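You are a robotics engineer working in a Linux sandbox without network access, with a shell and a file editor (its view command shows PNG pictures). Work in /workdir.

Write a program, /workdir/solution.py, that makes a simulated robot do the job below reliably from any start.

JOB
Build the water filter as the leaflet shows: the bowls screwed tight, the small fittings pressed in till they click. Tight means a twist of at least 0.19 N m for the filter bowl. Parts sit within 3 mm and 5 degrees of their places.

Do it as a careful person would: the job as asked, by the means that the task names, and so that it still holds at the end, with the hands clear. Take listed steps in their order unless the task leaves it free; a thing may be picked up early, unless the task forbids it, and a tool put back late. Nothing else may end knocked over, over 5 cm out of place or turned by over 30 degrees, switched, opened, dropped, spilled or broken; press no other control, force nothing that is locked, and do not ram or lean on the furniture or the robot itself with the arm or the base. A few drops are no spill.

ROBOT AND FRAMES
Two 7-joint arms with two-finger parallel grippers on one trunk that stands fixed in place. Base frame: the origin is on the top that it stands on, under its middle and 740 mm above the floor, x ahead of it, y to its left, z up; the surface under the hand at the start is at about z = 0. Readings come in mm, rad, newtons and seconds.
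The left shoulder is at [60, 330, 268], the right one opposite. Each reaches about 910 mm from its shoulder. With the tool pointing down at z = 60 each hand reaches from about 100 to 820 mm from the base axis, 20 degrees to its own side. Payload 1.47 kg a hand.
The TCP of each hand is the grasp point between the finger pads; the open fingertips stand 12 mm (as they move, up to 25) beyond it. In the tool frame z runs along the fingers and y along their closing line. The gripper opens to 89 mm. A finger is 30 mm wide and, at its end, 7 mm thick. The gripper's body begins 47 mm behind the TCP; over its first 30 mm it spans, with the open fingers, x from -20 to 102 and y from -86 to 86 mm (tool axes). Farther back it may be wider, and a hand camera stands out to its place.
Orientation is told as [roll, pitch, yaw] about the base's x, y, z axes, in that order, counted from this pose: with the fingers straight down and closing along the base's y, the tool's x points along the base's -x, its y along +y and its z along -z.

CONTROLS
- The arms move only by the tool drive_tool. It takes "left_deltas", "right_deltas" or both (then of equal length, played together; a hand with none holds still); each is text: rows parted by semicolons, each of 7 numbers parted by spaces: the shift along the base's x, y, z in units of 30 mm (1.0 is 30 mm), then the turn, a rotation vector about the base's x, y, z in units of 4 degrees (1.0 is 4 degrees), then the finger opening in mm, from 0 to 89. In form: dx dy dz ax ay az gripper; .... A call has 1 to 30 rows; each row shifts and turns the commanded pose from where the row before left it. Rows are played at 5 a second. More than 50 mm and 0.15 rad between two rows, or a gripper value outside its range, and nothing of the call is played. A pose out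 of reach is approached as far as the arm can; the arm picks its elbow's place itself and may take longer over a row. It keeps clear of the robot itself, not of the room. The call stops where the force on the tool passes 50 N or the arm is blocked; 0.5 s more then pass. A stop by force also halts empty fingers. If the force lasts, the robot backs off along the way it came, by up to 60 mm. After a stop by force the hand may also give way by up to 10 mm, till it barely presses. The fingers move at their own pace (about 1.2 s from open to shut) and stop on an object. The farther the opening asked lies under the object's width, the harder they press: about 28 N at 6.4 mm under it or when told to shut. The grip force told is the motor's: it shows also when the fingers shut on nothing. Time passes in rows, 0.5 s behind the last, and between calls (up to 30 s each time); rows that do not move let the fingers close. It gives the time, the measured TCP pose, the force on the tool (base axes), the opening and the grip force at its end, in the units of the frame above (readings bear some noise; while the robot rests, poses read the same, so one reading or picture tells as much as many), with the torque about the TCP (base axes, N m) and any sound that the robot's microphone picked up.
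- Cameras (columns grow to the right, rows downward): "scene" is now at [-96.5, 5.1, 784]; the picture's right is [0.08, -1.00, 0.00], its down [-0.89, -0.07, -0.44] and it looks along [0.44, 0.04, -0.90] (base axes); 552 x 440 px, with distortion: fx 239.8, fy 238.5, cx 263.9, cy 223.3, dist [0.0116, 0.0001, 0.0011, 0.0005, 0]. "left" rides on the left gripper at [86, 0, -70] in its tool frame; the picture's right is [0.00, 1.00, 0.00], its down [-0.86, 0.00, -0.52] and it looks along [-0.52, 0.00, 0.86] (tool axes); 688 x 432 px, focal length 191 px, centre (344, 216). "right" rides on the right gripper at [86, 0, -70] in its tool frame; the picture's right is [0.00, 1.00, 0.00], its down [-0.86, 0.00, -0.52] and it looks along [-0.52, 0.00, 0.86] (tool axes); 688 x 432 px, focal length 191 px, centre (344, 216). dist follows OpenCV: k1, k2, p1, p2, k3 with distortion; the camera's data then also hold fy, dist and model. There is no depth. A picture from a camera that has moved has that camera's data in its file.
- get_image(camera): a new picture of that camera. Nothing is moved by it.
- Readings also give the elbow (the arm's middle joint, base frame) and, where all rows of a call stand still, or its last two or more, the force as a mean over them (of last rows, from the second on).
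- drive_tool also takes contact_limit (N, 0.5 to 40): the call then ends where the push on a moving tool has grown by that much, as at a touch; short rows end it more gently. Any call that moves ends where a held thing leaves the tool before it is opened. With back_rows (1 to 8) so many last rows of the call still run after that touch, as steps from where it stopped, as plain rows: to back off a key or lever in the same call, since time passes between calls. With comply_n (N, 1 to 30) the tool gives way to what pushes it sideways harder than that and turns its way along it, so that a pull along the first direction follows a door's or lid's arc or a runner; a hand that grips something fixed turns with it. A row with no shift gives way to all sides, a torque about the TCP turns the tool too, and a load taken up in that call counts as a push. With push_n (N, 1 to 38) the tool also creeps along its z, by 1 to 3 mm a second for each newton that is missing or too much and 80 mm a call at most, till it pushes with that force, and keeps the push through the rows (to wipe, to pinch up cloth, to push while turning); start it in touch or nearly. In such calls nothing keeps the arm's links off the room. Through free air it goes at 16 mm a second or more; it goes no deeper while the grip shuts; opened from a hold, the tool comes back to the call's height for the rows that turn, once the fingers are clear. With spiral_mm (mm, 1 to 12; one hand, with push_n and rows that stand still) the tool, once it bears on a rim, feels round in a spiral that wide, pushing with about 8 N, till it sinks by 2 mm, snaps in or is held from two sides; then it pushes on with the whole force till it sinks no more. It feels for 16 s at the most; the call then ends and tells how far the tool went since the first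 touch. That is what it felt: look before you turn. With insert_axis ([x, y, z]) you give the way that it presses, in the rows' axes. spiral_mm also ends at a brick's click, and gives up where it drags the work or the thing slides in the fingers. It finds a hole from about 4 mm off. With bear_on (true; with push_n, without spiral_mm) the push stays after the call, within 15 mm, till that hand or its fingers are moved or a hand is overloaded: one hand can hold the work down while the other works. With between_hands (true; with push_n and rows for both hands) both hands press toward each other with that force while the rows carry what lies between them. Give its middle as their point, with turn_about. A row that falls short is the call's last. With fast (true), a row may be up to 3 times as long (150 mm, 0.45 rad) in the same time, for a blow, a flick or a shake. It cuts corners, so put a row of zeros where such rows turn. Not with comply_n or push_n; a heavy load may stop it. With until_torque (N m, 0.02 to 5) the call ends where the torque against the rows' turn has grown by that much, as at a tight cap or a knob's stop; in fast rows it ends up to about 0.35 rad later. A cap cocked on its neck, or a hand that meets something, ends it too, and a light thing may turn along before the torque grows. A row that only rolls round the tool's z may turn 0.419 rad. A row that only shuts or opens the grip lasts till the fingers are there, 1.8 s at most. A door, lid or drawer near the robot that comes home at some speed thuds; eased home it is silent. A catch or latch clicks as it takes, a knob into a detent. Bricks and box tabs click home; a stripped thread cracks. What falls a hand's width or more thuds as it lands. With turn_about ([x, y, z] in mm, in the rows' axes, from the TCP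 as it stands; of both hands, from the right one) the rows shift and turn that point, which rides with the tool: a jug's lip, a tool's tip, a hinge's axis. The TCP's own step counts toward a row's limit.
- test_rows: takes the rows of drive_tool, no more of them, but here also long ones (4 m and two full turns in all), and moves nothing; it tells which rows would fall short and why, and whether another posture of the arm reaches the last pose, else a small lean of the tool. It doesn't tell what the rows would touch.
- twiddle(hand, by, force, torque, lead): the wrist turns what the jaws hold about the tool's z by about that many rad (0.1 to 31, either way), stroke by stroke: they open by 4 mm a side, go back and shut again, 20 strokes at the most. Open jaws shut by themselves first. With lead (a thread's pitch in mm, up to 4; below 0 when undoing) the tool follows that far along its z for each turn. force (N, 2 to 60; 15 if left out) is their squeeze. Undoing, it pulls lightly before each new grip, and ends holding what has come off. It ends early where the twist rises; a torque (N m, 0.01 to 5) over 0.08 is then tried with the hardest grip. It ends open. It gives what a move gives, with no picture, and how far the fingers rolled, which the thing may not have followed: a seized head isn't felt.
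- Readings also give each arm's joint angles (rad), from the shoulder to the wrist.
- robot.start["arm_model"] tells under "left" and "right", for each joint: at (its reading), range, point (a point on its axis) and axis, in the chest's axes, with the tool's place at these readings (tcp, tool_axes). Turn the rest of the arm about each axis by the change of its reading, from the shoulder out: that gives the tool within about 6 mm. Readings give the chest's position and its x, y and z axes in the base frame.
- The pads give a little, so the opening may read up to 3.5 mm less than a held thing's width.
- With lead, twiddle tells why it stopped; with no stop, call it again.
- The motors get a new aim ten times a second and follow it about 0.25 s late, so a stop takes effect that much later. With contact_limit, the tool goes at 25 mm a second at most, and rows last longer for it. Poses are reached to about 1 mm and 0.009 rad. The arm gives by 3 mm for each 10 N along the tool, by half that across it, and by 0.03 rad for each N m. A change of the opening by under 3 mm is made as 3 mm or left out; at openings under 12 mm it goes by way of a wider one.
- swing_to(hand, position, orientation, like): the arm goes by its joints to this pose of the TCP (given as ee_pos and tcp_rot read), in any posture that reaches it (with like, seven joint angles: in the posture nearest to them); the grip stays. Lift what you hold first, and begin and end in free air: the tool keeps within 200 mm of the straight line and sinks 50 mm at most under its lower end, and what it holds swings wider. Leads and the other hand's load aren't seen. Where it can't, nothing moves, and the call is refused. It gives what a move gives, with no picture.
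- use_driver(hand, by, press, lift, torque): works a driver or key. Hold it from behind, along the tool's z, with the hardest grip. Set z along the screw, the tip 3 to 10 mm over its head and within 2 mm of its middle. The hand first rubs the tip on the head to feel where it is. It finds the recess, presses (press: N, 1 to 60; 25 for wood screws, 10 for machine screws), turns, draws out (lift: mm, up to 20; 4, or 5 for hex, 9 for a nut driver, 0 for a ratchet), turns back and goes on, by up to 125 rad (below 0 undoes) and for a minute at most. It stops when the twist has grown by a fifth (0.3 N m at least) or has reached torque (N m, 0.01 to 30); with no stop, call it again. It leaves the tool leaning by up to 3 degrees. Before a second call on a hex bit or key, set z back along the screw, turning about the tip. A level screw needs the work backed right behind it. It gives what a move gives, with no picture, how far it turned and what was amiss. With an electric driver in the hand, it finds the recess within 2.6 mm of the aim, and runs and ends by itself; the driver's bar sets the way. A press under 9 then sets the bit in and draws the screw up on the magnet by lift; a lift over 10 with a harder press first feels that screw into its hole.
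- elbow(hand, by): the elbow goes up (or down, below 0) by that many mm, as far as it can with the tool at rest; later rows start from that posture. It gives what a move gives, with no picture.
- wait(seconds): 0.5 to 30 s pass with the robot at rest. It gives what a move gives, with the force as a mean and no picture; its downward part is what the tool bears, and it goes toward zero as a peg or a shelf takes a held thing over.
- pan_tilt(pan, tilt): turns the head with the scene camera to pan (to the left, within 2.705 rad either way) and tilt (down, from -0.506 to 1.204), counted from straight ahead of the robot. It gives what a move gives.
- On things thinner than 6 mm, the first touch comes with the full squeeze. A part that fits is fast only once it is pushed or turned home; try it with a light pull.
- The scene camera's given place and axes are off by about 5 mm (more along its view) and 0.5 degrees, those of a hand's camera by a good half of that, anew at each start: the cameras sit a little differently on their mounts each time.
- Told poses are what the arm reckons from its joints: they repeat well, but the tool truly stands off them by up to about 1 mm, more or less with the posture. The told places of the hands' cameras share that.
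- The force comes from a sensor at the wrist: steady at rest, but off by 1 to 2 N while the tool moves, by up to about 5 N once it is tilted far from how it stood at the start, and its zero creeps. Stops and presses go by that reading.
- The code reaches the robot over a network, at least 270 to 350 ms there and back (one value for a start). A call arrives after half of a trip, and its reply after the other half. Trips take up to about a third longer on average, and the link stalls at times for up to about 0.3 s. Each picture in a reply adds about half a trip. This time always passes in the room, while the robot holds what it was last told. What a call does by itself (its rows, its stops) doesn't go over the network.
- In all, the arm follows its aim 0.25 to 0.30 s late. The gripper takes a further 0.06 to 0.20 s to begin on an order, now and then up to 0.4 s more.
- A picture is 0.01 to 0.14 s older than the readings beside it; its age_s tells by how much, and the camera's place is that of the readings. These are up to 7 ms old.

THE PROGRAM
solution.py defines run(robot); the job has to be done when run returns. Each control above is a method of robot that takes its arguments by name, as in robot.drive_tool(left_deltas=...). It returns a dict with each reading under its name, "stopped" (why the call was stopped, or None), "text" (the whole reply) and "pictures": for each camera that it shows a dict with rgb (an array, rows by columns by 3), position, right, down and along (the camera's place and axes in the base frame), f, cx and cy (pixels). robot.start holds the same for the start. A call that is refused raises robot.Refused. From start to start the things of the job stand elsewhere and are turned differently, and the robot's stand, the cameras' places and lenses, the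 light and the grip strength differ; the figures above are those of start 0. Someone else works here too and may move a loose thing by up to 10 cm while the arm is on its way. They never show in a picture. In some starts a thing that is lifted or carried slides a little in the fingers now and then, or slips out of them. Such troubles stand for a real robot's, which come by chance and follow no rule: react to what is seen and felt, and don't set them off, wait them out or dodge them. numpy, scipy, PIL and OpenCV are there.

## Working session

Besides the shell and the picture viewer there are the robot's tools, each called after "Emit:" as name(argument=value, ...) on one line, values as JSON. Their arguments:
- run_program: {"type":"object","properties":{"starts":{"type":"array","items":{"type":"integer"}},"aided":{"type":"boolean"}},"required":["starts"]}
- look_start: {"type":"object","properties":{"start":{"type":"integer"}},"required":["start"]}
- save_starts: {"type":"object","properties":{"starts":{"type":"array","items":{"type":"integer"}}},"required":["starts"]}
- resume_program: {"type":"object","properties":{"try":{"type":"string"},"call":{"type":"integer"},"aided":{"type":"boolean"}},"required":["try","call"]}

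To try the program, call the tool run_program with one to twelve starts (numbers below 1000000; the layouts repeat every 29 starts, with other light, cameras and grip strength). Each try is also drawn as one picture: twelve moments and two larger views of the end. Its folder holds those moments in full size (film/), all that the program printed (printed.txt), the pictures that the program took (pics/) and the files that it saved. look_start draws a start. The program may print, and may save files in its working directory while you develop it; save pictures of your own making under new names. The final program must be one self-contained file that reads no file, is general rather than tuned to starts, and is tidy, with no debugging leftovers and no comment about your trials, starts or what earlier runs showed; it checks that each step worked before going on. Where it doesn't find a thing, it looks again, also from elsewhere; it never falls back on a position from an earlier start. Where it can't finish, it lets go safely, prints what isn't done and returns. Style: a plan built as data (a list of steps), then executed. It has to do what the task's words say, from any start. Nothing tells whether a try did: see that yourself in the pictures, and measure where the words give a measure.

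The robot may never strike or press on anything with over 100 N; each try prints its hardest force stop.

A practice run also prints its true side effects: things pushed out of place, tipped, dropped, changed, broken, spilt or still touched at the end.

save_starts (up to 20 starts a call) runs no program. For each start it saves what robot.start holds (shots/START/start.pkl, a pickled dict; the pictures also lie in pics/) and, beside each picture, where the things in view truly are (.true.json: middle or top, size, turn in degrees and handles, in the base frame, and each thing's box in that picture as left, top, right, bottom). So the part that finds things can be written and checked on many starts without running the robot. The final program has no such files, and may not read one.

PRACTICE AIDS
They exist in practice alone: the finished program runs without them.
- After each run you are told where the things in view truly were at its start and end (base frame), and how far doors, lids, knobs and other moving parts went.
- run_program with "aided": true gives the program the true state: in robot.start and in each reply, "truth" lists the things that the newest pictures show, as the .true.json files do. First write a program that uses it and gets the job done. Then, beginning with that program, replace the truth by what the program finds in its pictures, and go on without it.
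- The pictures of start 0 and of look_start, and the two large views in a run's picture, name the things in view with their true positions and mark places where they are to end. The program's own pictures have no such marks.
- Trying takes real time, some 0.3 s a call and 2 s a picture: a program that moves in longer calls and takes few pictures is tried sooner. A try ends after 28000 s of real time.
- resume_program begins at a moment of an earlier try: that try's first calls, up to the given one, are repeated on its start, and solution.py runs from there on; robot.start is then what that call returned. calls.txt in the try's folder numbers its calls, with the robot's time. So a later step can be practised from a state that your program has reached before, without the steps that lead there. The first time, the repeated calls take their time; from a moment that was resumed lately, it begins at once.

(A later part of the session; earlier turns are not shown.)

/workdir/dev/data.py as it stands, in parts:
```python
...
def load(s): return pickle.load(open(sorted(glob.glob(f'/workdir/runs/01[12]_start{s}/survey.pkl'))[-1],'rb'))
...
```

```bash
cd /workdir && cat src/h_work.py src/i_job.py
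```

```text
# ---------------------------------------------------------------------------------------------------- the work

# Hand positions (x, y to the hand's own side, heading in degrees) for each round of looking over the table.
VIEWPOINTS = (((250, 390, -90), (235, 130, 0), (345, 130, 180), (345, 380, 180)),
              ((330, 470, -45), (340, 250, 60), (260, 20, -90), (400, 200, -120)),
              ((200, 560, -90), (420, 480, 90), (330, 60, 90), (240, 200, 180)))
UNSEEN = block((-300, 900), (-900, 900), (-50, 180)) + block((520, 900), (-900, 900), (0, 290)) + block((650, 900), (-900, 900), (0, 900))
SQUEEZE = 8.0
THREAD_LEAD, THREAD_LENGTH = 2.8, 8.0

# How a part goes home: how far above its place it must come in, how far above it the rim is, and whether it clicks.
Fitting = namedtuple("Fitting", "entry rim clicks")
ON_A_TOP, IN_A_HOLDER = Fitting(0, 0, False), Fitting(14.5, 14.5, False)
ON_A_PEG, ON_A_THREAD = Fitting(16, 16, False), Fitting(78, 4, False)
IN_A_SOCKET, ON_A_SHAFT = Fitting(14.4, 14.4, True), Fitting(12, 12, True)


class Fitter:
    """Looks, picks parts up and mounts them."""

    def __init__(self, robot, parts):
        self.body, self.bench = Body(robot), Bench(parts)
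        self.in_doubt = True

    def take_turn(self, hand, obstacles):
        """Gets the other arm out of this hand's way."""
        self.body.other(hand).park(obstacles)
        self.body.active = hand
        if hand.opening < OPEN:
            hand.grip(OPEN)

    def survey(self):
        """Looks over the table, from further places too, till everything is found."""
        bench, views = self.bench, []
        for viewpoints in VIEWPOINTS:
            for hand in sorted(self.body.hands, key=lambda hand: hand is not self.body.active):
                views = views[-11:] + self._tour(hand, viewpoints)
            evidence = Evidence(views)
            bench.find_fixtures(evidence)
            if bench.board is not None:
                bench.find_parts(evidence)
            note("survey", views=views)
            if bench.leaflet is not None and all(part.pose is not None for part in bench.parts):
                break
        if bench.board is None:
            raise Trouble("the base and its board were not found")
        self.in_doubt = False

    def _tour(self, hand, viewpoints):
        known, views = UNSEEN if self.bench.board is None else self.bench.obstacles(), []
        self.take_turn(hand, known)
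        if hand.arm.clearance(hand.joints[None], UNSEEN, True) < 10:
            hand.park(known)
        for x, y, heading in viewpoints:
            with suppress(Trouble):
                hand.go_to([pose((x, hand.side * y, 250), tool_turn(yaw=hand.side * heading * DEG))], UNSEEN + known + hand.surroundings())
                views.append(hand.look())
        if views and hand.mount is None:
            hand.calibrate(views)
        return views

    def recheck(self, part, view):
        """Corrects a part's pose by a view from near by, and gives the change."""
        bench, before = self.bench, part.pose
        found = bench.refit(part, before, [view], firmness((8, 8, 0.7), (0.04, 0.04, 0.2)), (12, 6, 3, 2))
        note("recheck", part=part, found=found, before=before, view=view)
        if found.match < part.kind.sure - 0.3:
            raise Trouble(f"the {part.name} is not where it was")
        part.pose = bench.settle(part, found, [view])
        if np.linalg.norm(apply(part.pose, part.kind.skin) - apply(before, part.kind.skin), axis=1).max() > 14:
            raise Trouble(f"the {part.name} has moved")
        return part.pose @ inverse(before)

    def check_round(self, part, view):
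        """Makes sure that the loose parts near this one have not been moved."""
        for other in self.bench.loose():
            if other is not part and other.pose is not None and np.linalg.norm((other.pose - part.pose)[:3, 3]) < 220:
                found = self.bench.refit(other, other.pose, [view], firmness((3, 3, 1), (0.03, 0.03, 0.05)), (5, 2))
                note("round", part=other, found=found, before=other.pose)

    def roomiest(self, part, tool, width):
        """The widest opening with which the hand is free at a pose and above it, or None."""
        poses = line_of_poses(shifted(tool, 30 * Z), tool, 10)
        for play, needed in ((16, 3.0), (12, 2.0), (9, 0.8), (7, 0.0), (4, -0.5)):
            aside, below = (self.bench.obstacles(part, 0.0, flat).clearance(poses, hand_body(width, width + play), 4.0).min() for flat in (False, True))
            if aside > needed and below > -1.5:
                return min(width + play, OPEN)
        return None

    def reach_for(self, part, move):
        """Sets the open fingers round the part, looking twice on the way; gives the part's pose as the move means it."""
        hand, bench = move.hand, self.bench
        self.take_turn(hand, bench.obstacles())
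        hand.swing(move.posture, bench.obstacles() + hand.surroundings())
        view = hand.look()
        start = self.recheck(part, view) @ move.start
        self.check_round(part, view)
        pick = start @ move.grasp
        if (opening := self.roomiest(part, pick, move.width)) is None:
            raise Trouble(f"no room for the fingers at the {part.name}")
        hand.opening = opening
        rise = min(max(apply(start, part.kind.skin)[:, 2].max() - pick[2, 3] + 35, 30), (move.hover - pick)[2, 3])
        hand.travel(shifted(pick, rise * Z), step=8)
        start = self.recheck(part, hand.look()) @ start
        pick = start @ move.grasp
        hand.travel(shifted(pick, rise * Z))
        if hand.creep(pick, 5.0, 3.5):
            if hand.tool[2, 3] > pick[2, 3] + 3:
                raise Trouble(f"the fingers met something above the {part.name}")
            hand.travel(shifted(hand.tool, 1.5 * Z))
        return start

    def pick_up(self, part, move, start):
        """Grips the part and draws it a little way up; gives its pose in the tool frame."""
        hand, meant = move.hand, inverse(move.grasp)
        held = shifted(meant, (inverse(hand.tool) @ start - meant)[:3, 3] * (1, 0, 1))
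        hand.grip(move.width - SQUEEZE)
        note("grip", part=part, hand=hand, move=move, pick=start @ move.grasp)
        if abs(hand.gap - move.width) > 4.5:
            raise Trouble(f"the {part.name} is not well in the fingers")
        if hand.creep(shifted(hand.tool, 16 * (start[:3, 2] if self.bench.in_holder(start) else Z)), 12.0, 4.0):
            raise Trouble(f"the {part.name} does not come up")
        return held

    def in_hand(self, hand, part, held, view):
        """The part's pose in the tool frame as the view shows it; it may have slid or turned between the pads."""
        tool, kind, fits = hand.tool, part.kind, []
        part.pose = tool @ held
        for (slack, reaches), shape in product(((1, (8, 4, 2)), (4, (20, 12, 6, 3, 2))), (kind.shape, kind.shape.painted(CHROME))):
            firm = firmness((2.5 * slack, 0.7, 1.2 * slack), (0.004, 0.03 * slack, 0.004), tool[:3, :3])
            fits.append(fit(shape, part.pose, [view], self.bench.solids(part.pose), firm, reaches, inverse(held)[:3, 3]))
            if fits[-1].match > kind.sure - 0.05:
                break
        best = max(fits, key=lambda one: one.match)
        note("in_hand", part=part, fits=fits, held=held, tool=tool, view=view)
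        if best.match > kind.sure - 0.2:
            part.pose = best.pose
        return inverse(tool) @ part.pose

    def sight(self, goal, view):
        """The goal as the view shows it, by the features of the base or the board round it."""
        bench = self.bench
        shape, known = (BOARD_SHAPE, bench.board) if bench.in_holder(goal) else (BASE_SHAPE, bench.base)
        found = fit(shape, known, [view], bench.solids(known), firmness((3, 3, 0.7), (0.002, 0.002, 0.004)), (8, 4, 2),
                    (inverse(known) @ goal)[:3, 3])
        note("sight", found=found, known=known, goal=goal, view=view, shape=shape)
        if found.match < 0.3 and found.seen > 60:
            raise Trouble("the base or the board is not where it was")
        return found.pose @ inverse(known) @ goal

    def line_up(self, part, move, held, entry):
        """Brings the held part over its goal by sight; gives the tool's pose with the part home, and the part's in it."""
        hand, place = move.hand, None
        for _ in range(5):
            view = hand.look()
            held = self.in_hand(hand, part, held, view)
            before, place = place, (self.sight(move.goal, view) if entry else move.goal) @ inverse(held)
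            if self.roomiest(part, place, move.width) is None:
                raise Trouble(f"the {part.name} sits in the fingers so that they would not fit in")
            over = shifted(place, (entry + 9) * Z)
            hand.travel(at_height(over, max(hand.tool[2, 3], over[2, 3])), over, step=15)
            if before is not None and np.linalg.norm((place - before)[:3, 3]) < 2.5:
                return place, held
        raise Trouble(f"the {part.name} does not keep still in the fingers")

    def insert(self, hand, place, fitting):
        """Lowers the part into its place, feeling for the hole if it meets the rim, and presses it in if it clicks."""
        def height():
            return hand.tool[2, 3] - place[2, 3]

        self.body.sounds.clear()
        if fitting.entry > fitting.rim:
            hand.creep(shifted(place, (fitting.rim + 6) * Z), 5.0, 5.0)
        hand.creep(shifted(place, -8 * Z))
        note("down", hand=hand, place=place)
        if fitting.rim and height() > max(fitting.rim - 7, 2):
            hand.drive([hand.tool], push_n=9, spiral_mm=4, insert_axis=[0, 0, -1])
            note("spiral", hand=hand, place=place)
        if not fitting.clicks:
            return height() < max(fitting.rim - 7, 3) or not fitting.rim
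        if height() < fitting.rim - 4:
            hand.creep(shifted(place, -20 * Z), 26.0, 1.5)
            note("press", hand=hand, place=place)
        return self.body.sounds[-1:] == ["snap"]

    def let_go(self, part, hand, width):
        hand.grip(self.roomiest(part, hand.tool, width) or width + 4)
        self.withdraw(hand)

    def withdraw(self, hand):
        """Takes an empty hand straight up into free air."""
        hand.creep(shifted(hand.tool, 20 * Z), 10.0, 5.0)
        hand.travel(clear_above(shifted(hand.tool, -20 * Z), self.bench.obstacles()))

    def put_back(self, part, move, start):
        """Takes the held part back along its way and sets it down where it was."""
        hand, pick = move.hand, start @ move.grasp
        if np.linalg.norm((hand.tool - pick)[:3, 3]) > 20:
            nearest = np.abs(move.across - at_height(hand.tool, move.across[0, 2, 3])).sum((1, 2)).argmin()
            hand.creep(shifted(hand.tool, 15 * Z), 12.0, 4.0)
            hand.travel(at_height(hand.tool, move.across[0, 2, 3]), *move.across[nearest::-1], shifted(pick, 25 * Z))
        hand.creep(shifted(pick, -5 * Z))
        part.pose = start
        self.let_go(part, hand, move.width)

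    def carry_out(self, part, move, fitting):
        """Takes a part to the move's goal; where it will not go in there, it is put back."""
        hand, start = move.hand, self.reach_for(part, move)
        try:
            held = self.pick_up(part, move, start)
            hand.travel(*move.across)
            for _ in range(3):
                place, held = self.line_up(part, move, held, fitting.entry)
                if self.insert(hand, place, fitting):
                    break
                hand.creep(at_height(hand.tool, place[2, 3] + fitting.entry + 12), 20.0, 4.0)
            else:
                raise Trouble(f"the {part.name} does not go in")
        except Trouble:
            part.pose = None
            if hand.holding:
                self.put_back(part, move, start)
            raise
        part.pose = hand.tool @ held
        self.let_go(part, hand, move.width)

    def confirm(self, part):
        """Looks at a part that has just been let go."""
        view = self.body.active.look()
        found = self.bench.refit(part, part.pose, [view], firmness((3, 3, 3), (0.04, 0.04, 0.1)), (8, 4, 2))
        note("confirm", part=part, found=found, before=part.pose, view=view)

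    def screw_tight(self, part):
        """Turns a bowl down its thread, stroke by stroke, till it is tight."""
        hand, width = self.over_the_top(part), BOWL.holds[0].width
        turn, firm, tight = 0.0, False, False
        for _ in range(30):
            hand.grip(width + 13)
            hand.drive(self.stroke(hand, part, 0.28))
            self.body.call("wait", seconds=0.5)
            idle, twist = hand.force, hand.moment[2]
            hand.grip(width - SQUEEZE)
            if abs(hand.gap - width) > 4.5:
                raise Trouble("the bowl is not between the fingers")
            hand.drive([shifted(hand.tool, 0.3 * (hand.force - idle) * (1, 1, 0))])
            first = hand.joints[6]
            if not firm:
                firm = hand.drive(self.stroke(hand, part, -0.14), until_torque=0.08)
            while firm and not tight and len(rows := self.stroke(hand, part, -0.012)[:30]) > 10:
                tight = hand.drive(rows, until_torque=max(0.4 - abs(hand.moment[2] - twist), 0.05))
                note("fine", hand=hand, tight=tight)
            turn += abs(hand.joints[6] - first)
            note("stroke", hand=hand, turn=turn, firm=firm)
            if tight or turn > 9 * np.pi:
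                break
        hand.grip(width + 13)
        self.withdraw(hand)
        if not tight:
            raise Trouble("the bowl does not get tight")

    def stroke(self, hand, part, step):
        """The poses by which the hand can roll about the vertical in such steps; going clockwise it follows the thread."""
        angles = np.arange(1, min(6.2 / abs(step), 60))[:, None] * step
        poses = pose(hand.tool[:3, 3] + np.minimum(angles, 0) * THREAD_LEAD / (2 * np.pi) * Z, rot(angles * Z) @ hand.tool[:3, :3])
        passed = hand.arm.follow(hand.joints[None], poses)[0][0]
        obstacles = self.bench.obstacles(part) + hand.surroundings()
        free = (hand.arm.room(passed) > min(0.15, hand.arm.room(hand.joints) - 0.002)) & (hand.arm.clearance(passed, obstacles) > 8)
        free &= obstacles.clearance(poses[:len(passed)], hand_body(56.0, 69.0), 2.0) > 1
        return poses[:np.argmin(np.r_[free, False])]

    def over_the_top(self, part):
        """Sets the open fingers of the handier hand round the top of a bowl, and gives that hand."""
        bench, grasp = self.bench, pose((0, 0, 79 + fingertip(56.0)), TOOL_DOWN)
        hand = min(self.body.hands, key=lambda hand: hand.arm.awkwardness(part.pose[:3, 3] + 360 * Z) + 0.15 * (hand is not self.body.active))
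        self.take_turn(hand, bench.obstacles())
        hand.go_to(shifted(BOWL.alike(part.pose)[::3] @ grasp, 80 * Z), bench.obstacles() + hand.surroundings())
        view = hand.look()
        found = bench.refit(part, part.pose, [view], firmness((3, 3, 3), (0.03, 0.03, 0.01)), (8, 4, 2))
        note("top", part=part, found=found, before=part.pose, view=view)
        top = pose(apply(found.pose, [grasp[:3, 3]])[0], axes_along(-Z, hand.tool[:3, 0]))
        hand.opening = 72.0
        hand.travel(shifted(top, 35 * Z), step=8)
        if hand.creep(top, 5.0, 4.0):
            raise Trouble("the fingers met something above the bowl")
        return hand

    def recover(self):
        """Frees the working hand after trouble; what is known is in doubt till the table has been looked over."""
        self.in_doubt, hand = True, self.body.active
        with suppress(Trouble):
            if hand.holding:
                hand.grip(hand.gap + 10)
            if hand.arm.clearance(hand.joints[None], self.bench.obstacles(), True) < 20:
                self.withdraw(hand)

    def stand_clear(self):
        for hand in sorted(self.body.hands, key=lambda hand: hand is not self.body.active):
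            with suppress(Trouble):
                self.take_turn(hand, self.bench.obstacles())
                hand.park(self.bench.obstacles())


# ---------------------------------------------------------------------------------------------------- the job

# The leaflet's steps; those that share a stage may be taken in any order. Places are in the frame of the filter's base.
Step = namedtuple("Step", "name kind place fitting")
PLAN = [
    [Step("black cartridge", CARTRIDGES[BLACK], (*SEATS[BLACK], 44), ON_A_PEG),
     Step("white cartridge", CARTRIDGES[WHITE], (*SEATS[WHITE], 44), ON_A_PEG),
     Step("orange cartridge", CARTRIDGES[ORANGE], (*SEATS[ORANGE], 44), ON_A_PEG)],
    [Step("middle bowl", BOWL, (*SEATS[BLACK], 40), ON_A_THREAD)],
    [Step("left bowl", BOWL, (*SEATS[WHITE], 40), ON_A_THREAD)],
    [Step("right bowl", BOWL, (*SEATS[ORANGE], 40), ON_A_THREAD)],
    [Step("flush stopper", STOPPER, (*RED_SOCKET, 34), IN_A_SOCKET)],
    [Step("inlet elbow", ELBOW, (*BLUE_SOCKET, 34), IN_A_SOCKET)],
    [Step("flow knob", KNOB, (*KNOB_SHAFT, 38), ON_A_SHAFT)],
    [Step("spout", SPOUT, (*SPOUT_SOCKET, 34), IN_A_SOCKET)]]
SEARCH_ORDER = (BOWL, CARTRIDGES[ORANGE], KNOB, STOPPER, ELBOW, CARTRIDGES[BLACK], CARTRIDGES[WHITE], SPOUT)
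TURNS_PER_STEP = 10


def still_open(bench, steps):
    return [step for step in steps if not any(part.kind is step.kind and part.seat is not None
                                              and np.allclose(part.seat[:2, 3], step.place[:2]) for part in bench.parts)]


def next_move(fitter, choices):
    """The move that brings one of the choices (step, part, seat) nearer, if need be by clearing another part away."""
    body, bench = fitter.body, fitter.bench
    for margin, (step, part, seat) in product((1.0, 0.0), choices):
        planner = Planner(body, bench, part, margin)
        if move := planner.towards(seat) or (None if margin else planner.aside()):
            return step, part, move
    step, part, seat = choices[0]
    others = [other for other in bench.loose() if other is not part and other.pose is not None]
    others.sort(key=lambda other: min(np.linalg.norm((other.pose - place)[:3, 3]) for place in (part.pose, seat)))
    for other in others[:3]:
        if move := Planner(body, bench, other, 0.0).aside():
            return step, other, move
    raise Trouble(f"no way to take the {part.name} was found")


def advance(fitter, steps):
    """Makes one move for one of the steps."""
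    bench = fitter.bench
    if fitter.in_doubt:
        fitter.survey()
    choices = [(step, part, bench.base @ pose(step.place)) for step in steps
               for part in bench.loose() if part.kind is step.kind and part.pose is not None]
    if not choices:
        raise Trouble(f"the {steps[0].name} was not found")
    choices.sort(key=lambda choice: (steps.index(choice[0]), np.linalg.norm((choice[1].pose - choice[2])[:3, 3])))
    step, part, seat = choices[0]
    if step.kind is not BOWL or np.linalg.norm((part.pose - seat)[:2, 3]) > 4 or part.pose[2, 2] < 0.99:
        step, part, move = next_move(fitter, choices)
        final = np.linalg.norm(move.goal[:3, 3] - apply(bench.base, [step.place])) < 1
        note("move", part=part, move=move, final=final)
        fitter.carry_out(part, move, step.fitting if final else IN_A_HOLDER if bench.in_holder(move.goal) else ON_A_TOP)
        if not final:
            fitter.recheck(part, move.hand.look())
            return
    if step.kind is BOWL:
        fitter.screw_tight(part)
    part.seat = pose(step.place - THREAD_LENGTH * (step.kind is BOWL) * Z)
    bench.put_base(bench.base)
    fitter.confirm(part)


def work_through(fitter, stage):
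    """Works at a stage till its steps are done or the turns for it are used up; says whether they are done."""
    for _ in range(TURNS_PER_STEP * len(stage)):
        if not (steps := still_open(fitter.bench, stage)):
            break
        try:
            note("state", fitter=fitter)
            advance(fitter, steps)
        except Trouble as trouble:
            print(f"Trying again: {trouble}.")
            note("trouble", text=str(trouble))
            fitter.recover()
    return not still_open(fitter.bench, stage)


def run(robot):
    steps = [step for stage in PLAN for step in stage]
    parts = [Part("bowl" if step.kind is BOWL else step.name, step.kind) for step in steps]
    fitter = Fitter(robot, sorted(parts, key=lambda part: SEARCH_ORDER.index(part.kind)))
    note("begin", fitter=fitter)
    for stage in PLAN:
        if not work_through(fitter, stage):
            break
    fitter.stand_clear()
    missing = [step.name for step in still_open(fitter.bench, steps)]
    print(f"Not done: {', '.join(missing)}." if missing else "The filter is built.")
    note("end", fitter=fitter)
```

```bash
cd /workdir && cat dev/harness.py dev/rec.py dev/pic.py dev/plan.py
```

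```text
import sys,os,json,pickle,time,traceback,re,shutil
sys.path.insert(0,'/workdir/dev')
import sol
from sol import *
np.set_printoptions(precision=1,suppress=True,linewidth=220)
class Spy:
    def __init__(s,r,start): s.r=r; s.start=start; s.Refused=r.Refused; s.n=0; s.truth=[]; s.pic=None; s.alltruth=[]; s.log=open('log.txt','w')
    def __getattr__(s,name):
        def f(**k):
            s.n+=1
            try: x=getattr(s.r,name)(**k)
            except s.Refused as e: s.log.write(f'{s.n} {name} REFUSED {e}\n'); raise
            if 'truth' in x and name=='get_image': s.truth=x['truth']
            if name=='get_image': s.alltruth=s.alltruth[-11:]+[x.get('truth') or []]; s.pic=(s.n,k['camera']); x['pictures'][k['camera']]['n']=s.n
            h=k.get('hand') or ('left' if 'left_deltas' in k else 'right' if 'right_deltas' in k else None)
            opt={a:b for a,b in k.items() if a not in('left_deltas','right_deltas','position','orientation','like','hand')}
            line=f'{s.n} t{x.get("time",0):.0f} {name} {h or ""} {opt or ""}'
            if h:
                if name=='drive_tool': rows=k[h+'_deltas'].split(';'); line+=f' rows{len(rows)} g{rows[0].split()[-1][:4]}'
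                line+=f' p{np.array(x[h+"_ee_pos"])} r{np.array(x[h+"_tcp_rot"])/DEG} F{np.array(x[h+"_ft_force"])} M{x[h+"_moment"]} gap{x[h+"_finger_gap"]}/{x[h+"_gripper_force"]}'
                if name=='swing_to': line+=' dq%.2f'%np.abs(np.array(x[h+'_joint angles'])-k['like']).max()
            line+=' '+' || '.join(l for l in x['text'].split('\n') if l and not re.match(r'(time|left_|right_|chest|head pan|truth|(left|right) joints allow|picture|camera)',l))[:420]*(name!='get_image')
            s.log.write(line+'\n'); s.log.flush(); return x
        return f
def err(spy,part,P):
    key=part.name.split()[-1] if 'cartr' not in part.name else part.name
    ts=[t for t in spy.truth if key in t['name']]
    if not ts: return ''
    c=apply(P,[part.kind.middle+(1.85*Z if part.kind is KNOB else 0)])[0]; t=min(ts,key=lambda t:np.linalg.norm(t['centre']-c))
    tilt=angle_between(P[:3,2],Z)/DEG
    return f'err{c-t["centre"]} tilt{tilt:.0f}/{t["tilt"]}'
def delta(a,b,at=None):
    at=np.zeros(3) if at is None else at
    return f'{apply(a,[at])[0]-apply(b,[at])[0]}{rotvec(a[:3,:3]@b[:3,:3].T)/DEG}'
def state(f):
    b=f.bench
    return dict(base=b.base,board=b.board,leaflet=b.leaflet,parts=[{k:v for k,v in vars(p).items() if k!='kind'} for p in b.parts],hands=[(h.mount,h.opening) for h in f.body.hands],
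                active=f.body.active.name,doubt=f.in_doubt,readings={k:v for k,v in f.body.readings.items() if k not in('pictures','truth')})
def restore(f,st):
    b=f.bench; b.base,b.board,b.leaflet=st['base'],st['board'],st['leaflet']; f.in_doubt=st['doubt']
    for p,d in zip(b.parts,st['parts']): vars(p).update(d)
    for h,(m,o) in zip(f.body.hands,st['hands']): h.mount,h.opening=m,o; f.body.active=h if h.name==st['active'] else f.body.active
def run(robot):
    t0=time.time(); st=None; start=robot.start; shutil.copy('/workdir/dev/sol.py','sol_copy.py')
    if 'arm_model' not in start or start['time']>1:
        cfg=json.load(open('/workdir/dev/resume.json')); st=pickle.load(open(f'/workdir/runs/{cfg["try"]}/state_{cfg["call"]}.pkl','rb')); start=st['readings']
    spy=Spy(robot,start); F=[]; notes=open('notes.pkl','wb')
    if st: spy.n=cfg['call']
    brief=open('brief.txt','w')
    def say(*a,loud=False):
        line=f'[{spy.n}] '+' '.join(map(str,a)); spy.log.write('#### '+line+'\n'); brief.write(line+'\n'); brief.flush()
        if loud: print(line,flush=True)
    def note(what,**k):
        p=k.get('part'); h=k.get('hand'); v=k.get('view')
        if v is not None:
            pickle.dump(dict(what=what,n=v.picture['n'],cam=spy.pic[1],frame=v.frame,robot=v.robot._fields(),f=v.f,state=state(F[0]),part=p and F[0].bench.parts.index(p),truth=spy.truth,
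                        **{a:(tuple(b) if a=='found' else [tuple(x) for x in b] if a=='fits' else b) for a,b in k.items() if a in('found','fits','before','held','tool','known','goal')}),notes); notes.flush()
        if what=='begin':
            F.append(k['fitter'])
            if st: restore(F[0],st)
        elif what=='state': pickle.dump(state(F[0]),open(f'state_{spy.n}.pkl','wb'))
        elif what=='move':
            m=k['move']; A,B=m.start@m.grasp,m.goal@m.grasp
            say('MOVE',p.name,m.hand.name,'%.0f>%.0f@%.0f'%(np.arccos(-A[2,2].clip(-1,1))/DEG,np.arccos(-B[2,2].clip(-1,1))/DEG,np.arctan2(-B[1,2],-B[0,2])/DEG),'cam','up' if A[2,0]>0 else 'low','w',m.width,m.start[:3,3].round(),'->',m.goal[:3,3].round(),'final' if k['final'] else 'via','t%.0f cpu%.0f'%(F[0].body.readings['time'],time.process_time()))
        elif what in('recheck','top','round','confirm'): f=k['found']; say(' ',what,p.name if what=='round' else '','%.2f/%d'%(f.match,f.seen),delta(f.pose,k['before'],p.kind.middle),err(spy,p,f.pose))
        elif what=='in_hand':
            f=max(k['fits'],key=lambda f:f.match); say('  in_hand',*['%.2f/%d'%(f.match,f.seen) for f in k['fits']],delta(inverse(k['tool'])@f.pose,k['held'],p.kind.middle),err(spy,p,f.pose))
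        elif what=='sight': f=k['found']; say('  sight %.2f/%d'%(f.match,f.seen),delta(f.pose@inverse(k['known'])@k['goal'],k['goal']))
        elif what=='grip': say('  grip gap',h.gap,'off',(h.tool-k['pick'])[:3,3],'F',h.force)
        elif what in('down','spiral','press'): say(' ',what,(h.tool-k['place'])[:3,3],'F',h.force,'gap',h.gap,F[0].body.sounds)
        elif what=='fine': pass
        elif what=='trouble': say('TROUBLE',k['text'])
        elif what=='survey':
            pickle.dump(dict(what=what,views=[(v.picture['n'],v.frame,v.robot._fields()) for v in k['views']],state=state(F[0]),truth=spy.alltruth),notes); notes.flush()
            b=F[0].bench; keep=spy.truth; spy.truth=[t for ts in spy.alltruth[-len(k['views']):] for t in ts]
            say('SURVEY',len(k['views']),'base',None if b.base is None else b.base[:3,3],'leaflet',b.leaflet is not None,'|',' | '.join(p.name[:6]+' '+('NONE' if p.pose is None else err(spy,p,p.pose)) for p in b.loose())); spy.truth=keep
        elif what=='stroke': say('  stroke %.1f'%k['turn'],k['firm'],h.tool[:3,3],'F',h.force,'M',h.moment[2])
        elif what=='end': say('END t%.0f cpu%.0f real%.0f'%(F[0].body.readings['time'],time.process_time(),time.time()-t0),loud=True)
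        else: say(what,{a:b for a,b in k.items() if isinstance(b,(str,int,float,tuple))})
    sol.note=note
    try: sol.run(spy)
    except Exception: say(traceback.format_exc()[-700:],loud=True)
import sys,pickle,glob,json,os,re
sys.path.insert(0,'/workdir/dev')
import numpy as np, cv2
import sol
from sol import *
import harness
def pics(run):
    calls=[int(l.split()[0]) for l in open(f'{run}/log.txt') if ' get_image ' in l[:24]]
    files=sorted((f for f in glob.glob(f'{run}/pics/*.png') if not os.path.basename(f).startswith('000_')),key=lambda f:int(os.path.basename(f).split('_')[0]))
    return dict(zip(calls[-len(files):],files))
def picture(f):
    d=json.load(open(f[:-4]+'.json')); d['rgb']=cv2.imread(f)[...,::-1].copy(); return d
def notes(run):
    out=[]; f=open(f'{run}/notes.pkl','rb')
    while True:
        try: out.append(pickle.load(f))
        except EOFError: return out
from data import show,tile
def run_dir(r): return glob.glob(f'/workdir/runs/{r}')[0]
def bench_of(st):
    steps=[s for g in PLAN for s in g]
    parts=sorted([Part("bowl" if s.kind is BOWL else s.name,s.kind) for s in steps],key=lambda p:SEARCH_ORDER.index(p.kind))
    b=Bench(parts); b.base,b.board,b.leaflet=st['base'],st['board'],st['leaflet']
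    for p,d in zip(parts,st['parts']): vars(p).update(d)
    return b
def view_of(run,n,frame,robot):
    p=picture(pics(run)[n]); p['n']=n; return View(p,frame,Solids(*robot))
def cases(r,what=None,ns=None):
    run=run_dir(r)
    for k in notes(run):
        if k['what']=='survey' or (what and k['what'] not in what) or (ns and k['n'] not in ns): continue
        b=bench_of(k['state']); k['bench']=b; k['p']=None if k['part'] is None else b.parts[k['part']]; k['run']=run
        k['mk']=lambda k=k:view_of(run,k['n'],k['frame'],k['robot'])
        yield k
class Dummy:
    class Refused(Exception): pass
    def __init__(s,start): s.start=start
def fitter_at(r,n):
    st=pickle.load(open(f'{run_dir(r)}/state_{n}.pkl','rb')); b=bench_of(st)
    f=Fitter(Dummy(st['readings']),b.parts); harness.restore(f,st); return f
def describe(m):
    if m is None: return 'None'
    A,B=m.start@m.grasp,m.goal@m.grasp
    return '%s %.0f>%.0f@%.0f cam %s w%.0f %s -> %s'%(m.hand.name,np.arccos(-A[2,2].clip(-1,1))/DEG,np.arccos(-B[2,2].clip(-1,1))/DEG,np.arctan2(-B[1,2],-B[0,2])/DEG,'up' if A[2,0]>0 else 'low',m.width,m.start[:3,3].round(),m.goal[:3,3].round())
def choices_of(f):
    b=f.bench; steps=next(s for g in PLAN if (s:=still_open(b,g)))
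    c=[(step,part,b.base@pose(step.place)) for step in steps for part in b.loose() if part.kind is step.kind and part.pose is not None]
    return sorted(c,key=lambda c:(steps.index(c[0]),np.linalg.norm((c[1].pose-c[2])[:3,3])))
import sys; sys.path.insert(0,'/workdir/dev')
from rec import *
import subprocess
# pic.py cols crop scale run:call ...
fs=[]
for a in sys.argv[4:]:
    r,n=a.split(':'); P=pics(glob.glob(f'/workdir/runs/{r}')[0]); fs+=[P[min(P,key=lambda k:abs(k-int(m)))] for m in n.split(',')]
subprocess.run(['python3','/workdir/dev/mont.py',*sys.argv[1:4],*fs])
from data import *
import json,sys
NAMES={'filter bowl':BOWL,'orange cartridge':CARTRIDGES[ORANGE],'black cartridge':CARTRIDGES[BLACK],'white cartridge':CARTRIDGES[WHITE],'flush stopper':STOPPER,'inlet elbow':ELBOW,'flow knob':KNOB,'filter spout':SPOUT}
SEEN=pickle.load(open('seen.pkl','rb'))
class Fake:
    def __init__(s,st): s.start=st
def world(s,seed=0):
    rng=np.random.default_rng(seed+s); st=pickle.load(open(f'../shots/{s%29}/start.pkl','rb')); th={}
    for c in ['scene','left','right']:
        for t in json.load(open(f'../shots/{s%29}/pics/000_{c}.true.json'))['things']: th[(t['name'],tuple(t['centre']))]=t
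    body=Body(Fake(st)); parts=[]; b=Bench(parts)
    for t in th.values():
        c=np.array(t['centre'],float); n=t['name']
        if 'base' in n: b.base=pose((c[0],c[1],8)); b.board=pose((c[0]+62,c[1],0))
        elif 'leaf' in n: R=rot(Z*(t['yaw']+90)*DEG); b.leaflet=pose(np.r_[c[:2],0]-96*R[:,0],R)
        elif n in NAMES:
            k=NAMES[n]
            if k is SPOUT: R=rot(Z*np.pi/2)@rot(-Y*t['tilt']*DEG)
            elif t['tilt']==0: R=rot(Z*(np.pi/2 if k is ELBOW else 0))
            elif t['tilt']==180: R=UPSIDE_DOWN
            elif k is ELBOW: R=rot(Z*rng.uniform(0,7))@[ON_SIDE,ON_OTHER_SIDE][rng.integers(2)]
            else: R=rot(Z*(t['yaw']*DEG+np.pi*rng.integers(2)))@ON_SIDE
            P=pose(c-R@(k.middle+(1.85*Z if k is KNOB else 0)),R); parts.append(Part(n,k,P))
    if seed==0 and s in SEEN:
        b.base,b.board,b.leaflet,pp=SEEN[s]; parts[:]=[Part(n,NAMES[n],P) for n,P in pp]
    return body,b
def desc(m):
    A,B=m.start@m.grasp,m.goal@m.grasp
    return '%s%.0f>%.0f@%.0f h%.0f'%(m.hand.name[0],np.arccos(-A[2,2].clip(-1,1))/DEG,np.arccos(-B[2,2].clip(-1,1))/DEG,np.arctan2(-B[1,2],-B[0,2])/DEG,m.across[0,2,3])
STAGES=[[(CARTRIDGES[c],(*SEATS[c],44)) for c in (BLACK,WHITE,ORANGE)],*[[(BOWL,(*SEATS[c],40))] for c in (BLACK,WHITE,ORANGE)],[(STOPPER,(*RED_SOCKET,34))],[(ELBOW,(*BLUE_SOCKET,34))],[(KNOB,(*KNOB_SHAFT,38))],[(SPOUT,(*SPOUT_SOCKET,34))]]
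import collections
WHY=collections.Counter(); _w=Planner._worked_out
def _wo(s,*a):
    m=_w(s,*a); WHY[s.why]+=1; return m
Planner._worked_out=_wo
def solve(s,seed=0):
    body,b=world(s,seed); line=f'{s}:'; t00=time.process_time(); WHY.clear()
    for stage in STAGES:
        todo=[(k,b.base@pose(seat)) for k,seat in stage if any(p.kind is k for p in b.parts)]; n=0
        while todo:
            n+=1; cands=[(p,seat,i) for i,(k,seat) in enumerate(todo) for p in sorted(b.parts,key=lambda p:np.linalg.norm(p.pose[:3,3]-seat[:3,3])) if p.kind is k and p.seat is None]
            m=None
            for p,seat,i in cands:
                nm=p.name.split()[0 if 'cartr' in p.name else 1][:2]
                P=Planner(body,b,p); m=P.towards(seat)
                if m: break
                line+=' (no %s)'%nm
            if not m:
                for p,seat,i in cands:
                    nm='!'+p.name.split()[0 if 'cartr' in p.name else 1][:2]
                    P=Planner(body,b,p,0,0.); m=P.towards(seat) or P.aside()
                    if m: break
            if not m or n>8: line+=' FAIL'; p,seat,i=cands[0]; p.pose=seat; p.seat=np.eye(4); todo.pop(i); continue
            line+=' '+nm+':'+desc(m)+' c%.1f'%P.total; p.pose=m.goal; body.active=m.hand
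            if np.linalg.norm((m.goal-seat)[:3,3])<1 or (p.kind.reversible and np.linalg.norm((m.goal-seat)[:2,3])<1):
                p.seat=np.eye(4); p.pose=shifted(seat,-8*Z*(p.kind is BOWL)); todo.pop(i); line+=' |'
            else: line+=' %s(%d,%d);'%('UP' if m.goal[2,2]>.9 else 'BED',*m.goal[:2,3])
    print(line,'t%.0f'%(time.process_time()-t00),dict(WHY),flush=True)
if __name__=='__main__':
    for s in map(int,sys.argv[1:]): solve(s)
```

```bash
cd /workdir && grep -h "END" runs/014_start*/brief.txt; grep -h "stroke" runs/014_start*/brief.txt | grep True | head -20; grep -h "confirm" runs/014_start{0,4,6,22}/brief.txt | tail -32; python3 - <<'E'
import json,glob
for s in range(29):
    th={}
    for c in ['scene','left','right']:
        for t in json.load(open(f'shots/{s}/pics/000_{c}.true.json'))['things']: th[t['name']]=t
    print(s,[(k.split()[-1][:3],t['tilt']) for k,t in th.items() if 'knob' in k or 'spout' in k], end='; ')
print([t for k,t in th.items() if 'knob' in k])
E
```

```text
[515] END t1145 cpu85 real2111
[1200] END t2771 cpu578 real3780
[790] END t1789 cpu210 real3126
[1375] END t3046 cpu531 real3895
[1015] END t2281 cpu295 real3806
[1098] END t2469 cpu290 real3904
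[183]   stroke 18.3 True [246.  138.4 135.4] F [-0.1 -0.2  0.4] M -0.05
[238]   stroke 17.3 True [247.3 223.6 137.5] F [-0.2  0.5  0.8] M 0.05
[245]   stroke 17.7 True [247.5 223.3 137.5] F [0.  0.3 0.1] M -0.11
[310]   stroke 18.6 True [247.   52.1 136. ] F [-0.3  0.   0.2] M -0.3
[186]   stroke 17.8 True [196.6 -11.5 136.2] F [-0.4  0.  -0.2] M -0.14
[250]   stroke 18.7 True [196.8  73.4 135.5] F [-0.5  0.3 -0.4] M -0.01
[584]   stroke 18.6 True [196.5 -97.4 136.1] F [0.4 0.  0.4] M -0.23
[180]   stroke 17.8 True [245.7  37.2 134.5] F [0.  0.8 0.3] M -0.13
[252]   stroke 18.3 True [247.  123.3 135.3] F [ 0.1 -0.1  0.3] M 0.03
[323]   stroke 18.6 True [246.3 -47.8 134.4] F [-0.7  0.4  0.7] M 0.04
[181]   stroke 18.5 True [246.5  87.3 135.6] F [-0.6  0.3 -0.1] M 0.04
[245]   stroke 18.0 True [245.8 173.  135.4] F [-0.7  0.4  0.2] M -0.26
[512]   stroke 18.3 True [246.2   1.9 135.6] F [0.1 0.  0.1] M -0.01
[346]   confirm  0.92/68 [ 2.9 -0.5  0.4][ 0.4  0.9 -0.1] err[2.2 0.1 0.7] tilt1/0
[457]   confirm  0.92/81 [ 1.  -0.9  0.4][-0.6  0.3  0.2] err[ 1.4 -0.6  0.5] tilt1/0
[484]   confirm  0.93/42 [-3.3 -0.3 -0.9][ 0.1 -0.3 -0. ] err[-0.2  0.1 -1. ] tilt0/0
[509]   confirm  0.70/140 [ 1.7 -0.2 -1.1][ 0.1  0.1 -0.1] err[ 3.4  0.1 -1.9] tilt0/0
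[60]   confirm  0.94/77 [ 0.8  1.5 -1.4][ 0.8  1.2 -0. ] err[ 0.2  0.8 -1.3] tilt1/0
[91]   confirm  0.92/102 [-0.1 -1.5  0.3][-1.1  1.8  0.2] err[-0.6 -2.1  0.4] tilt2/0
[118]   confirm  0.95/70 [-0.2 -0.9 -1.6][-1.1  1.7 -0. ] err[-1.  -1.6 -1.5] tilt2/0
[185]   confirm  0.64/253 [ 1.1  0.2 -0.2][ 0.3 -0.4  0. ] err[ 0.5 -0.5 -0.6] tilt1/0
[257]   confirm  0.61/241 [ 0.4  2.4 -0.8][ 1.3  0.2 -0. ] err[-1.1  0.8 -1.2] tilt1/0
[328]   confirm  0.69/251 [ 1.3 -0.1 -0.9][ 0.6 -0.4  0. ] err[-0.5 -0.7 -1.3] tilt1/0
[417]   confirm  0.96/64 [ 1.5 -0.8 -0.1][ 0.2  0.  -0. ] err[ 1.1 -1.3  0.3] tilt0/0
[500]   confirm  0.64/47 [-0.8  0.1 -0.3][ 0.  -0.2  0.7] err[-1.2 -0.5 -0.1] tilt0/0
[534]   confirm  0.93/43 [-1.7  0.1 -2.2][-0.1 -0.5 -0. ] err[-0.7 -0.4 -2.2] tilt0/0
[58]   confirm  0.96/77 [ 0.9  1.1 -1.1][ 1.1  1.1 -0. ] err[-0.5  0.6 -1. ] tilt2/0
[83]   confirm  0.89/77 [-0.7 -0.1  0.9][ 0.8 -1.3 -0. ] err[-2.2 -0.6  1. ] tilt2/180
[111]   confirm  0.93/91 [ 1.7  0.2 -0.8][-1.  0.  0.] err[ 0.3 -1.3 -0.7] tilt1/0
[186]   confirm  0.68/254 [0.7 2.1 0.2][ 1.  -0.1 -0. ] err[-0.7  1.6 -0.2] tilt1/0
[250]   confirm  0.62/253 [ 0.5  0.3 -0.7][-0.   0.6  0. ] err[-1.  -0.2 -1.1] tilt1/0
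[517]   confirm  0.69/251 [ 1.   1.4 -0.3][ 1.2 -0.3  0. ] err[-0.1  1.7 -0.7] tilt1/0
[577]   confirm  0.96/64 [-0.6 -0.2  2.1][ 0.4  0.2 -0. ] err[1.1 0.  2.5] tilt0/0
[666]   confirm  0.91/73 [-1.6 -1.   1.7][0.1 0.2 0.7] err[ 0.1 -0.7  1.8] tilt0/0
[692]   confirm  0.94/47 [-3.9  0.6 -1. ][-0.2 -0.2 -0. ] err[-0.9  0.8 -1. ] tilt0/0
[1090]   confirm  0.65/83 [ 0.6  0.4 -4.8][1.6 2.7 4.7] err[  4.2 -44.3  -2.6] tilt3/9
[60]   confirm  0.95/70 [ 1.1 -0.7  1. ][ 1.2  0.2 -0. ] err[ 1.  -0.6  1.1] tilt1/0
[84]   confirm  0.59/56 [-0.4  0.7  0. ][ 0.8 -0.4 -0. ] err[-0.1  0.7  0.1] tilt1/180
[116]   confirm  0.94/79 [ 0.2 -1.1  0.2][-1.2  0.9 -0. ] err[-0.3 -0.   0.3] tilt2/0
[191]   confirm  0.77/246 [-1.  -0.   0.2][ 0.2  0.5 -0. ] err[-1.1  0.  -0.2] tilt1/0
[255]   confirm  0.72/237 [-0.4  2.   0. ][ 0.6  0.2 -0. ] err[-0.1  1.  -0.4] tilt1/0
[589]   confirm  0.76/248 [ 1.9 -2.3  0.7][-0.1 -0.5  0. ] err[ 1.  -0.9  0.3] tilt0/0
[617]   confirm  0.96/64 [ 1.5 -1.6  0.7][-0.6 -0.4  0. ] err[ 1.5 -0.1  1.1] tilt1/0
[642]   confirm  0.73/42 [-0.5 -1.2  1.5][-0.3  0.   3.6] err[-0.6  0.2  1.7] tilt0/0
[668]   confirm  0.90/48 [-5.6 -0.6 -0.3][-0.2 -0.2 -0. ] err[ 0.3 -0.1 -0.3] tilt0/0
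0 [('spo', 4), ('kno', 0)]; 1 [('spo', 4), ('kno', 0)]; 2 [('spo', 4), ('kno', 0)]; 3 [('spo', 4), ('kno', 0)]; 4 [('spo', 4), ('kno', 0)]; 5 [('spo', 4), ('kno', 0)]; 6 [('spo', 4), ('kno', 0)]; 7 [('spo', 4), ('kno', 0)]; 8 [('spo', 4), ('kno', 0)]; 9 [('spo', 4), ('kno', 0)]; 10 [('spo', 4), ('kno', 0)]; 11 [('spo', 4), ('kno', 0)]; 12 [('spo', 4), ('kno', 0)]; 13 [('spo', 4), ('kno', 0)]; 14 [('spo', 4), ('kno', 0)]; 15 [('spo', 4), ('kno', 0)]; 16 [('spo', 4), ('kno', 0)]; 17 [('spo', 4), ('kno', 0)]; 18 [('spo', 4), ('kno', 0)]; 19 [('spo', 4), ('kno', 0)]; 20 [('spo', 4), ('kno', 0)]; 21 [('spo', 4), ('kno', 0)]; 22 [('spo', 4), ('kno', 0)]; 23 [('spo', 4), ('kno', 0)]; 24 [('spo', 4), ('kno', 0)]; 25 [('spo', 4), ('kno', 0)]; 26 [('spo', 4), ('kno', 0)]; 27 [('spo', 4), ('kno', 0)]; 28 [('spo', 4), ('kno', 0)]; [{'name': 'flow knob', 'centre': [401.0, 162.0, 19.0], 'size': [26.0, 26.0, 22.0], 'yaw': -169.0, 'tilt': 0, 'foot_top_z': [8.0, 30.0], 'box': [540, 148, 564, 164]}]
```

```bash
cd /workdir && grep -n "MOVE flow\|MOVE spout" -A9 runs/014_start0/brief.txt | cut -c1-170; cat dev/mont.py; sed -n 1,34p dev/data.py
```

```text
132:[457] MOVE flow knob left 0>0@-92 cam up w 25.5 [359.  96.   8.] -> [224.  -5.  46.] final t1033 cpu82
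133-[462]   recheck  0.93/42 [ 0.1 -0.4 -0.1][ 0.2 -0.4  0. ] err[ 0.2  0.2 -0.1] tilt0/0
134-[462]   round spout 0.58/284 [-0.2 -0.5  0.2][ 0.5 -0.1 -2. ] err[ 0.1  0.2 -1.6] tilt8/8
135-[465]   recheck  0.95/63 [ 0.4 -0.9 -0. ][ 0.1 -0.9 -5.8] err[ 0.6 -0.7 -0. ] tilt1/0
136-[468]   grip gap 25.7 off [-0.3  0.   0.1] F [-0.4 -0.7  1.1]
137-[472]   in_hand 0.91/74 [ 0.1 -0.   0.1][ 0.  -0.5  0. ] err[-0.1 -0.5 -0.1] tilt1/0
138-[472]   sight 0.81/285 [ 0.5 -0.4 -0. ][ 0.  0. -0.]
139-[475]   in_hand 0.91/74 [-0.1  0.1  0.2][-0.  -0.8 -0. ] err[-0.6 -0.4 -0.3] tilt1/1
140-[475]   sight 0.65/297 [ 0.1 -0.7 -0.2][-0.  0. -0.]
141-[477]   down [-0.1 -0.7 11.1] F [-0.7 -0.5  1.1] gap 25.7 []
--
145:[484] MOVE spout left 8>0@-92 cam low w 9.5 [403.  51.  11.] -> [268.  -5.  42.] final t1088 cpu84
146-[488]   recheck  0.78/162 [-1.4 -0.1  0. ][ 0.5  0.5 -1.1] err[-1.1  0.6 -1.8] tilt8/8
147-[491]   recheck  0.80/171 [ 0.4  0.6 -0.2][ 1.2  0.3 -0.7] err[-0.2  1.5 -3.3] tilt9/8
148-[494]   grip gap 10.1 off [ 0.3 -0.4  0.1] F [-0.1 -0.3  0.6]
149-[498]   in_hand 0.63/220 [ 1.2  0.  -1.3][-0.   1.3  0. ] err[ 1.2  0.9 -3.2] tilt1/3
150-[498]   sight 0.67/487 [-0.3 -0.2 -0.1][ 0.  -0.  -0.2]
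151-[501]   in_hand 0.78/216 [ 0.4 -0.1 -1.8][0. 1. 0.] err[ 0.7  0.  -1.5] tilt1/2
152-[501]   sight 0.73/529 [-0.7 -0.4 -0.1][-0.  -0.  -0.2]
153-[503]   down [ 0.7 -0.4  1.6] F [ 0.  -0.6  1.2] gap 10.1 []
154-[504]   press [-0.8 -0.3  0.3] F [-2.9 -0.1  1.7] gap 10.1 ['snap']
import sys
from PIL import Image, ImageDraw
# mont.py cols x0,y0,x1,y1 scale files...
cols=int(sys.argv[1]); box=tuple(map(int,sys.argv[2].split(','))); k=float(sys.argv[3]); fs=sys.argv[4:]
w,h=int((box[2]-box[0])*k),int((box[3]-box[1])*k)
W=Image.new('RGB',(w*cols,h*((len(fs)+cols-1)//cols)))
for i,f in enumerate(fs):
    im=Image.open(f).convert('RGB').crop(box).resize((w,h),Image.LANCZOS)
    ImageDraw.Draw(im).text((3,3),'/'.join(f.split('/')[-2:])[-34:],fill=(255,255,0))
    W.paste(im,((i%cols)*w,(i//cols)*h))
W.save('/tmp/m.png')
from sol import *
import pickle,glob
np.set_printoptions(precision=2,suppress=True,linewidth=190)
STARTS=[0,1,3,4,6,7,12,13,18,19,21,22]
def load(s): return pickle.load(open(sorted(glob.glob(f'/workdir/runs/01[12]_start{s}/survey.pkl'))[-1],'rb'))
def cam(P): return pose(P['position'],np.column_stack([P['right'],P['down'],P['along']]))
def toolof(v): r=v['read'];h=v['hand']; return pose(r[h+'_ee_pos'],tool_turn(*r[h+'_tcp_rot']))
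def truths(d):
    th={}
    for v in d['views']:
        for t in v['truth']: th[(t['name'],tuple(t['centre']))]=t
    return list(th.values())
def proj(C,pts):
    q=apply(inverse(C),np.atleast_2d(pts)); return q[:,:2]/q[:,2:]*191.2+(344,216),q[:,2]
TABLE=block((-200,800),(-700,750),(-20,0),GREY)
def mkview(v,arms=None,mount=CAMERA_MOUNT,told=False):
    T=cam(v['P'])@inverse(CAMERA_MOUNT) if told else toolof(v); r=v['read']
    rob=(fingers(r[v['hand']+'_finger_gap'])+PALM[:2]).at(T)
    w=View(v['P'],T@mount,rob); w.tool=T; w.hand=v['hand']; return w
def show(view,own,scene,reach=3,K=4,pad=12,size=None):
    own=own[own.colours!=GLASS]; e=view.edges(own,scene,reach)
    uv,_=view.project(own.skin(10)); c=(uv.max(0)+uv.min(0))/2; r=(uv.max(0)-uv.min(0)).max()/2+pad
    if size: K=size/(2*r)
    M=np.array([[K,0,K*(r-c[0])],[0,K,K*(r-c[1])]]); n=size or int(2*r*K)
    im=cv2.warpAffine(view.rgb,M,(n,n),flags=cv2.INTER_CUBIC)
    if e:
        for p,q,f in zip(view.project(e.points)[0],e.pixels,e.found):
            a=tuple((M@[*p,1]).round().astype(int)); b=tuple((M@[*q,1]).round().astype(int))
            if f: cv2.line(im,a,b,(255,0,255),1)
            cv2.circle(im,a,1,(0,255,0) if f else (255,0,0),-1)
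    return im
def tile(ims,cols,name='/tmp/m.png'):
    ims=list(ims)+[ims[0]*0]*(-len(ims)%cols)
    cv2.imwrite(name,np.vstack([np.hstack(ims[k:k+cols]) for k in range(0,len(ims),cols)])[:,:,::-1])
```

```bash
cd /workdir && sed -n '/^17[6-9] \|^18[0-4] /p' runs/014_start0/log.txt | cut -c1-420; sed -n '/^23[5-9] \|^24[0-6] /p' runs/014_start0/log.txt | cut -c1-420; python3 dev/pic.py 3 244,100,444,300 2 014_start0:465,472,484 014_start4:534 014_start6:692 014_start22:668
```

```text
176 t412 drive_tool right {'until_torque': 0.08} rows10 g48.0 p[246.8 136.1 139.3] r[ 0.3 -0.1 87.2] F[-0.1 -2.   6.2] M[-0.03, 0.03, 0.03] gap56.6/28.1 
177 t413 drive_tool right  rows1 g69.0 p[246.8 136.  139.3] r[ 0.3 -0.1 87.2] F[0.  0.  0.2] M[0.01, -0.01, -0.01] gap68.2/0.0 
178 t418 drive_tool right  rows20 g69.0 p[245.9 136.5 136. ] r[ 0.3 -0.2 48.4] F[ 0.  -0.1  0.3] M[0.02, 0.0, -0.01] gap68.2/0.0 
179 t420 wait  {'seconds': 0.5} 
180 t421 drive_tool right  rows1 g48.0 p[245.8 136.6 136.2] r[ 0.4 -0.2 48.2] F[-0.4  0.1  0.7] M[0.05, 0.01, 0.0] gap56.6/23.0 
181 t422 drive_tool right  rows1 g48.0 p[245.9 136.6 136.2] r[ 0.4 -0.2 48.2] F[-0.4  0.3  0.7] M[0.05, 0.02, 0.0] gap56.6/22.9 
182 t427 drive_tool right {'until_torque': 0.08} rows30 g48.0 p[245.8 138.2 135.5] r[  0.4  -0.2 -47.1] F[-0.6  0.6  0.2] M[0.0, 0.0, -0.14] gap56.6/23.1 stopped in row 13 (right hand): the torque grew by the amount asked; the commanded pose is now the measured one
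183 t434 drive_tool right {'until_torque': np.float64(0.26)} rows30 g48.0 p[246.  138.4 135.4] r[  0.4  -0.2 -57.1] F[-0.1 -0.2  0.4] M[0.02, 0.0, -0.05] gap56.6/23.5 stopped in row 17 (right hand): the torque grew by the amount asked; the commanded pose is now the measured one
184 t435 drive_tool right  rows1 g69.0 p[246.  138.4 135.4] r[  0.4  -0.2 -57.1] F[-0.1 -0.2  0.3] M[0.03, -0.02, 0.0] gap68.6/0.1 
235 t551 drive_tool right  rows1 g48.0 p[247.2 223.5 139.7] r[ 0.2 -0.4 76.6] F[ 0.1 -0.3  0.6] M[0.04, 0.04, 0.01] gap56.6/22.2 
236 t552 drive_tool right  rows1 g48.0 p[247.2 223.5 139.7] r[ 0.2 -0.4 76.6] F[ 0.2 -0.3  0.7] M[0.04, 0.03, 0.01] gap56.6/22.6 
237 t561 drive_tool right {'until_torque': 0.08} rows30 g48.0 p[246.8 223.  138.3] r[   0.2   -0.4 -163.8] F[-1.9 -2.6  4.4] M[-0.01, 0.02, 0.04] gap56.6/23.0 
238 t565 drive_tool right {'until_torque': 0.08} rows14 g48.0 p[247.3 223.6 137.5] r[ 0.2 -0.4 83.9] F[-0.2  0.5  0.8] M[0.03, -0.02, 0.05] gap56.6/22.6 stopped in row 14 (right hand): the torque grew by the amount asked; the commanded pose is now the measured one
239 t567 drive_tool right  rows1 g69.0 p[247.3 223.5 137.4] r[ 0.2 -0.4 83.9] F[ 0.1 -0.1  0.1] M[0.02, 0.02, 0.0] gap68.6/0.0 
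240 t572 drive_tool right  rows22 g69.0 p[247.3 223.8 136.8] r[ 0.1 -0.4 77.1] F[-0.1  0.1 -0.2] M[-0.01, -0.02, 0.0] gap68.6/0.1 
241 t573 wait  {'seconds': 0.5} 
242 t575 drive_tool right  rows1 g48.0 p[247.3 223.3 137.6] r[ 0.  -0.4 76.8] F[ 0.4 -0.3  0.5] M[0.03, -0.02, -0.01] gap56.9/22.5 
243 t576 drive_tool right  rows1 g48.0 p[247.3 223.3 137.6] r[ 0.  -0.4 76.8] F[ 0.5 -0.3  0.7] M[0.03, -0.01, 0.0] gap56.9/22.9 
244 t583 drive_tool right {'until_torque': np.float64(0.4)} rows30 g48.0 p[247.4 223.2 137.5] r[ 0.  -0.4 56.9] F[ 0.3 -0.2  0.1] M[0.03, 0.01, 0.33] gap56.9/23.0 
245 t585 drive_tool right {'until_torque': np.float64(0.07)} rows30 g48.0 p[247.5 223.3 137.5] r[ 0.  -0.4 54.9] F[0.  0.3 0.1] M[0.03, 0.01, -0.11] gap56.9/22.4 stopped in row 5 (right hand): the torque grew by the amount asked; the commanded pose is now the measured one
246 t586 drive_tool right  rows1 g69.0 p[247.5 223.3 137.4] r[ 0.  -0.4 55.1] F[-0.1 -0.1  0.2] M[0.04, -0.02, -0.01] gap68.6/0.0 
```

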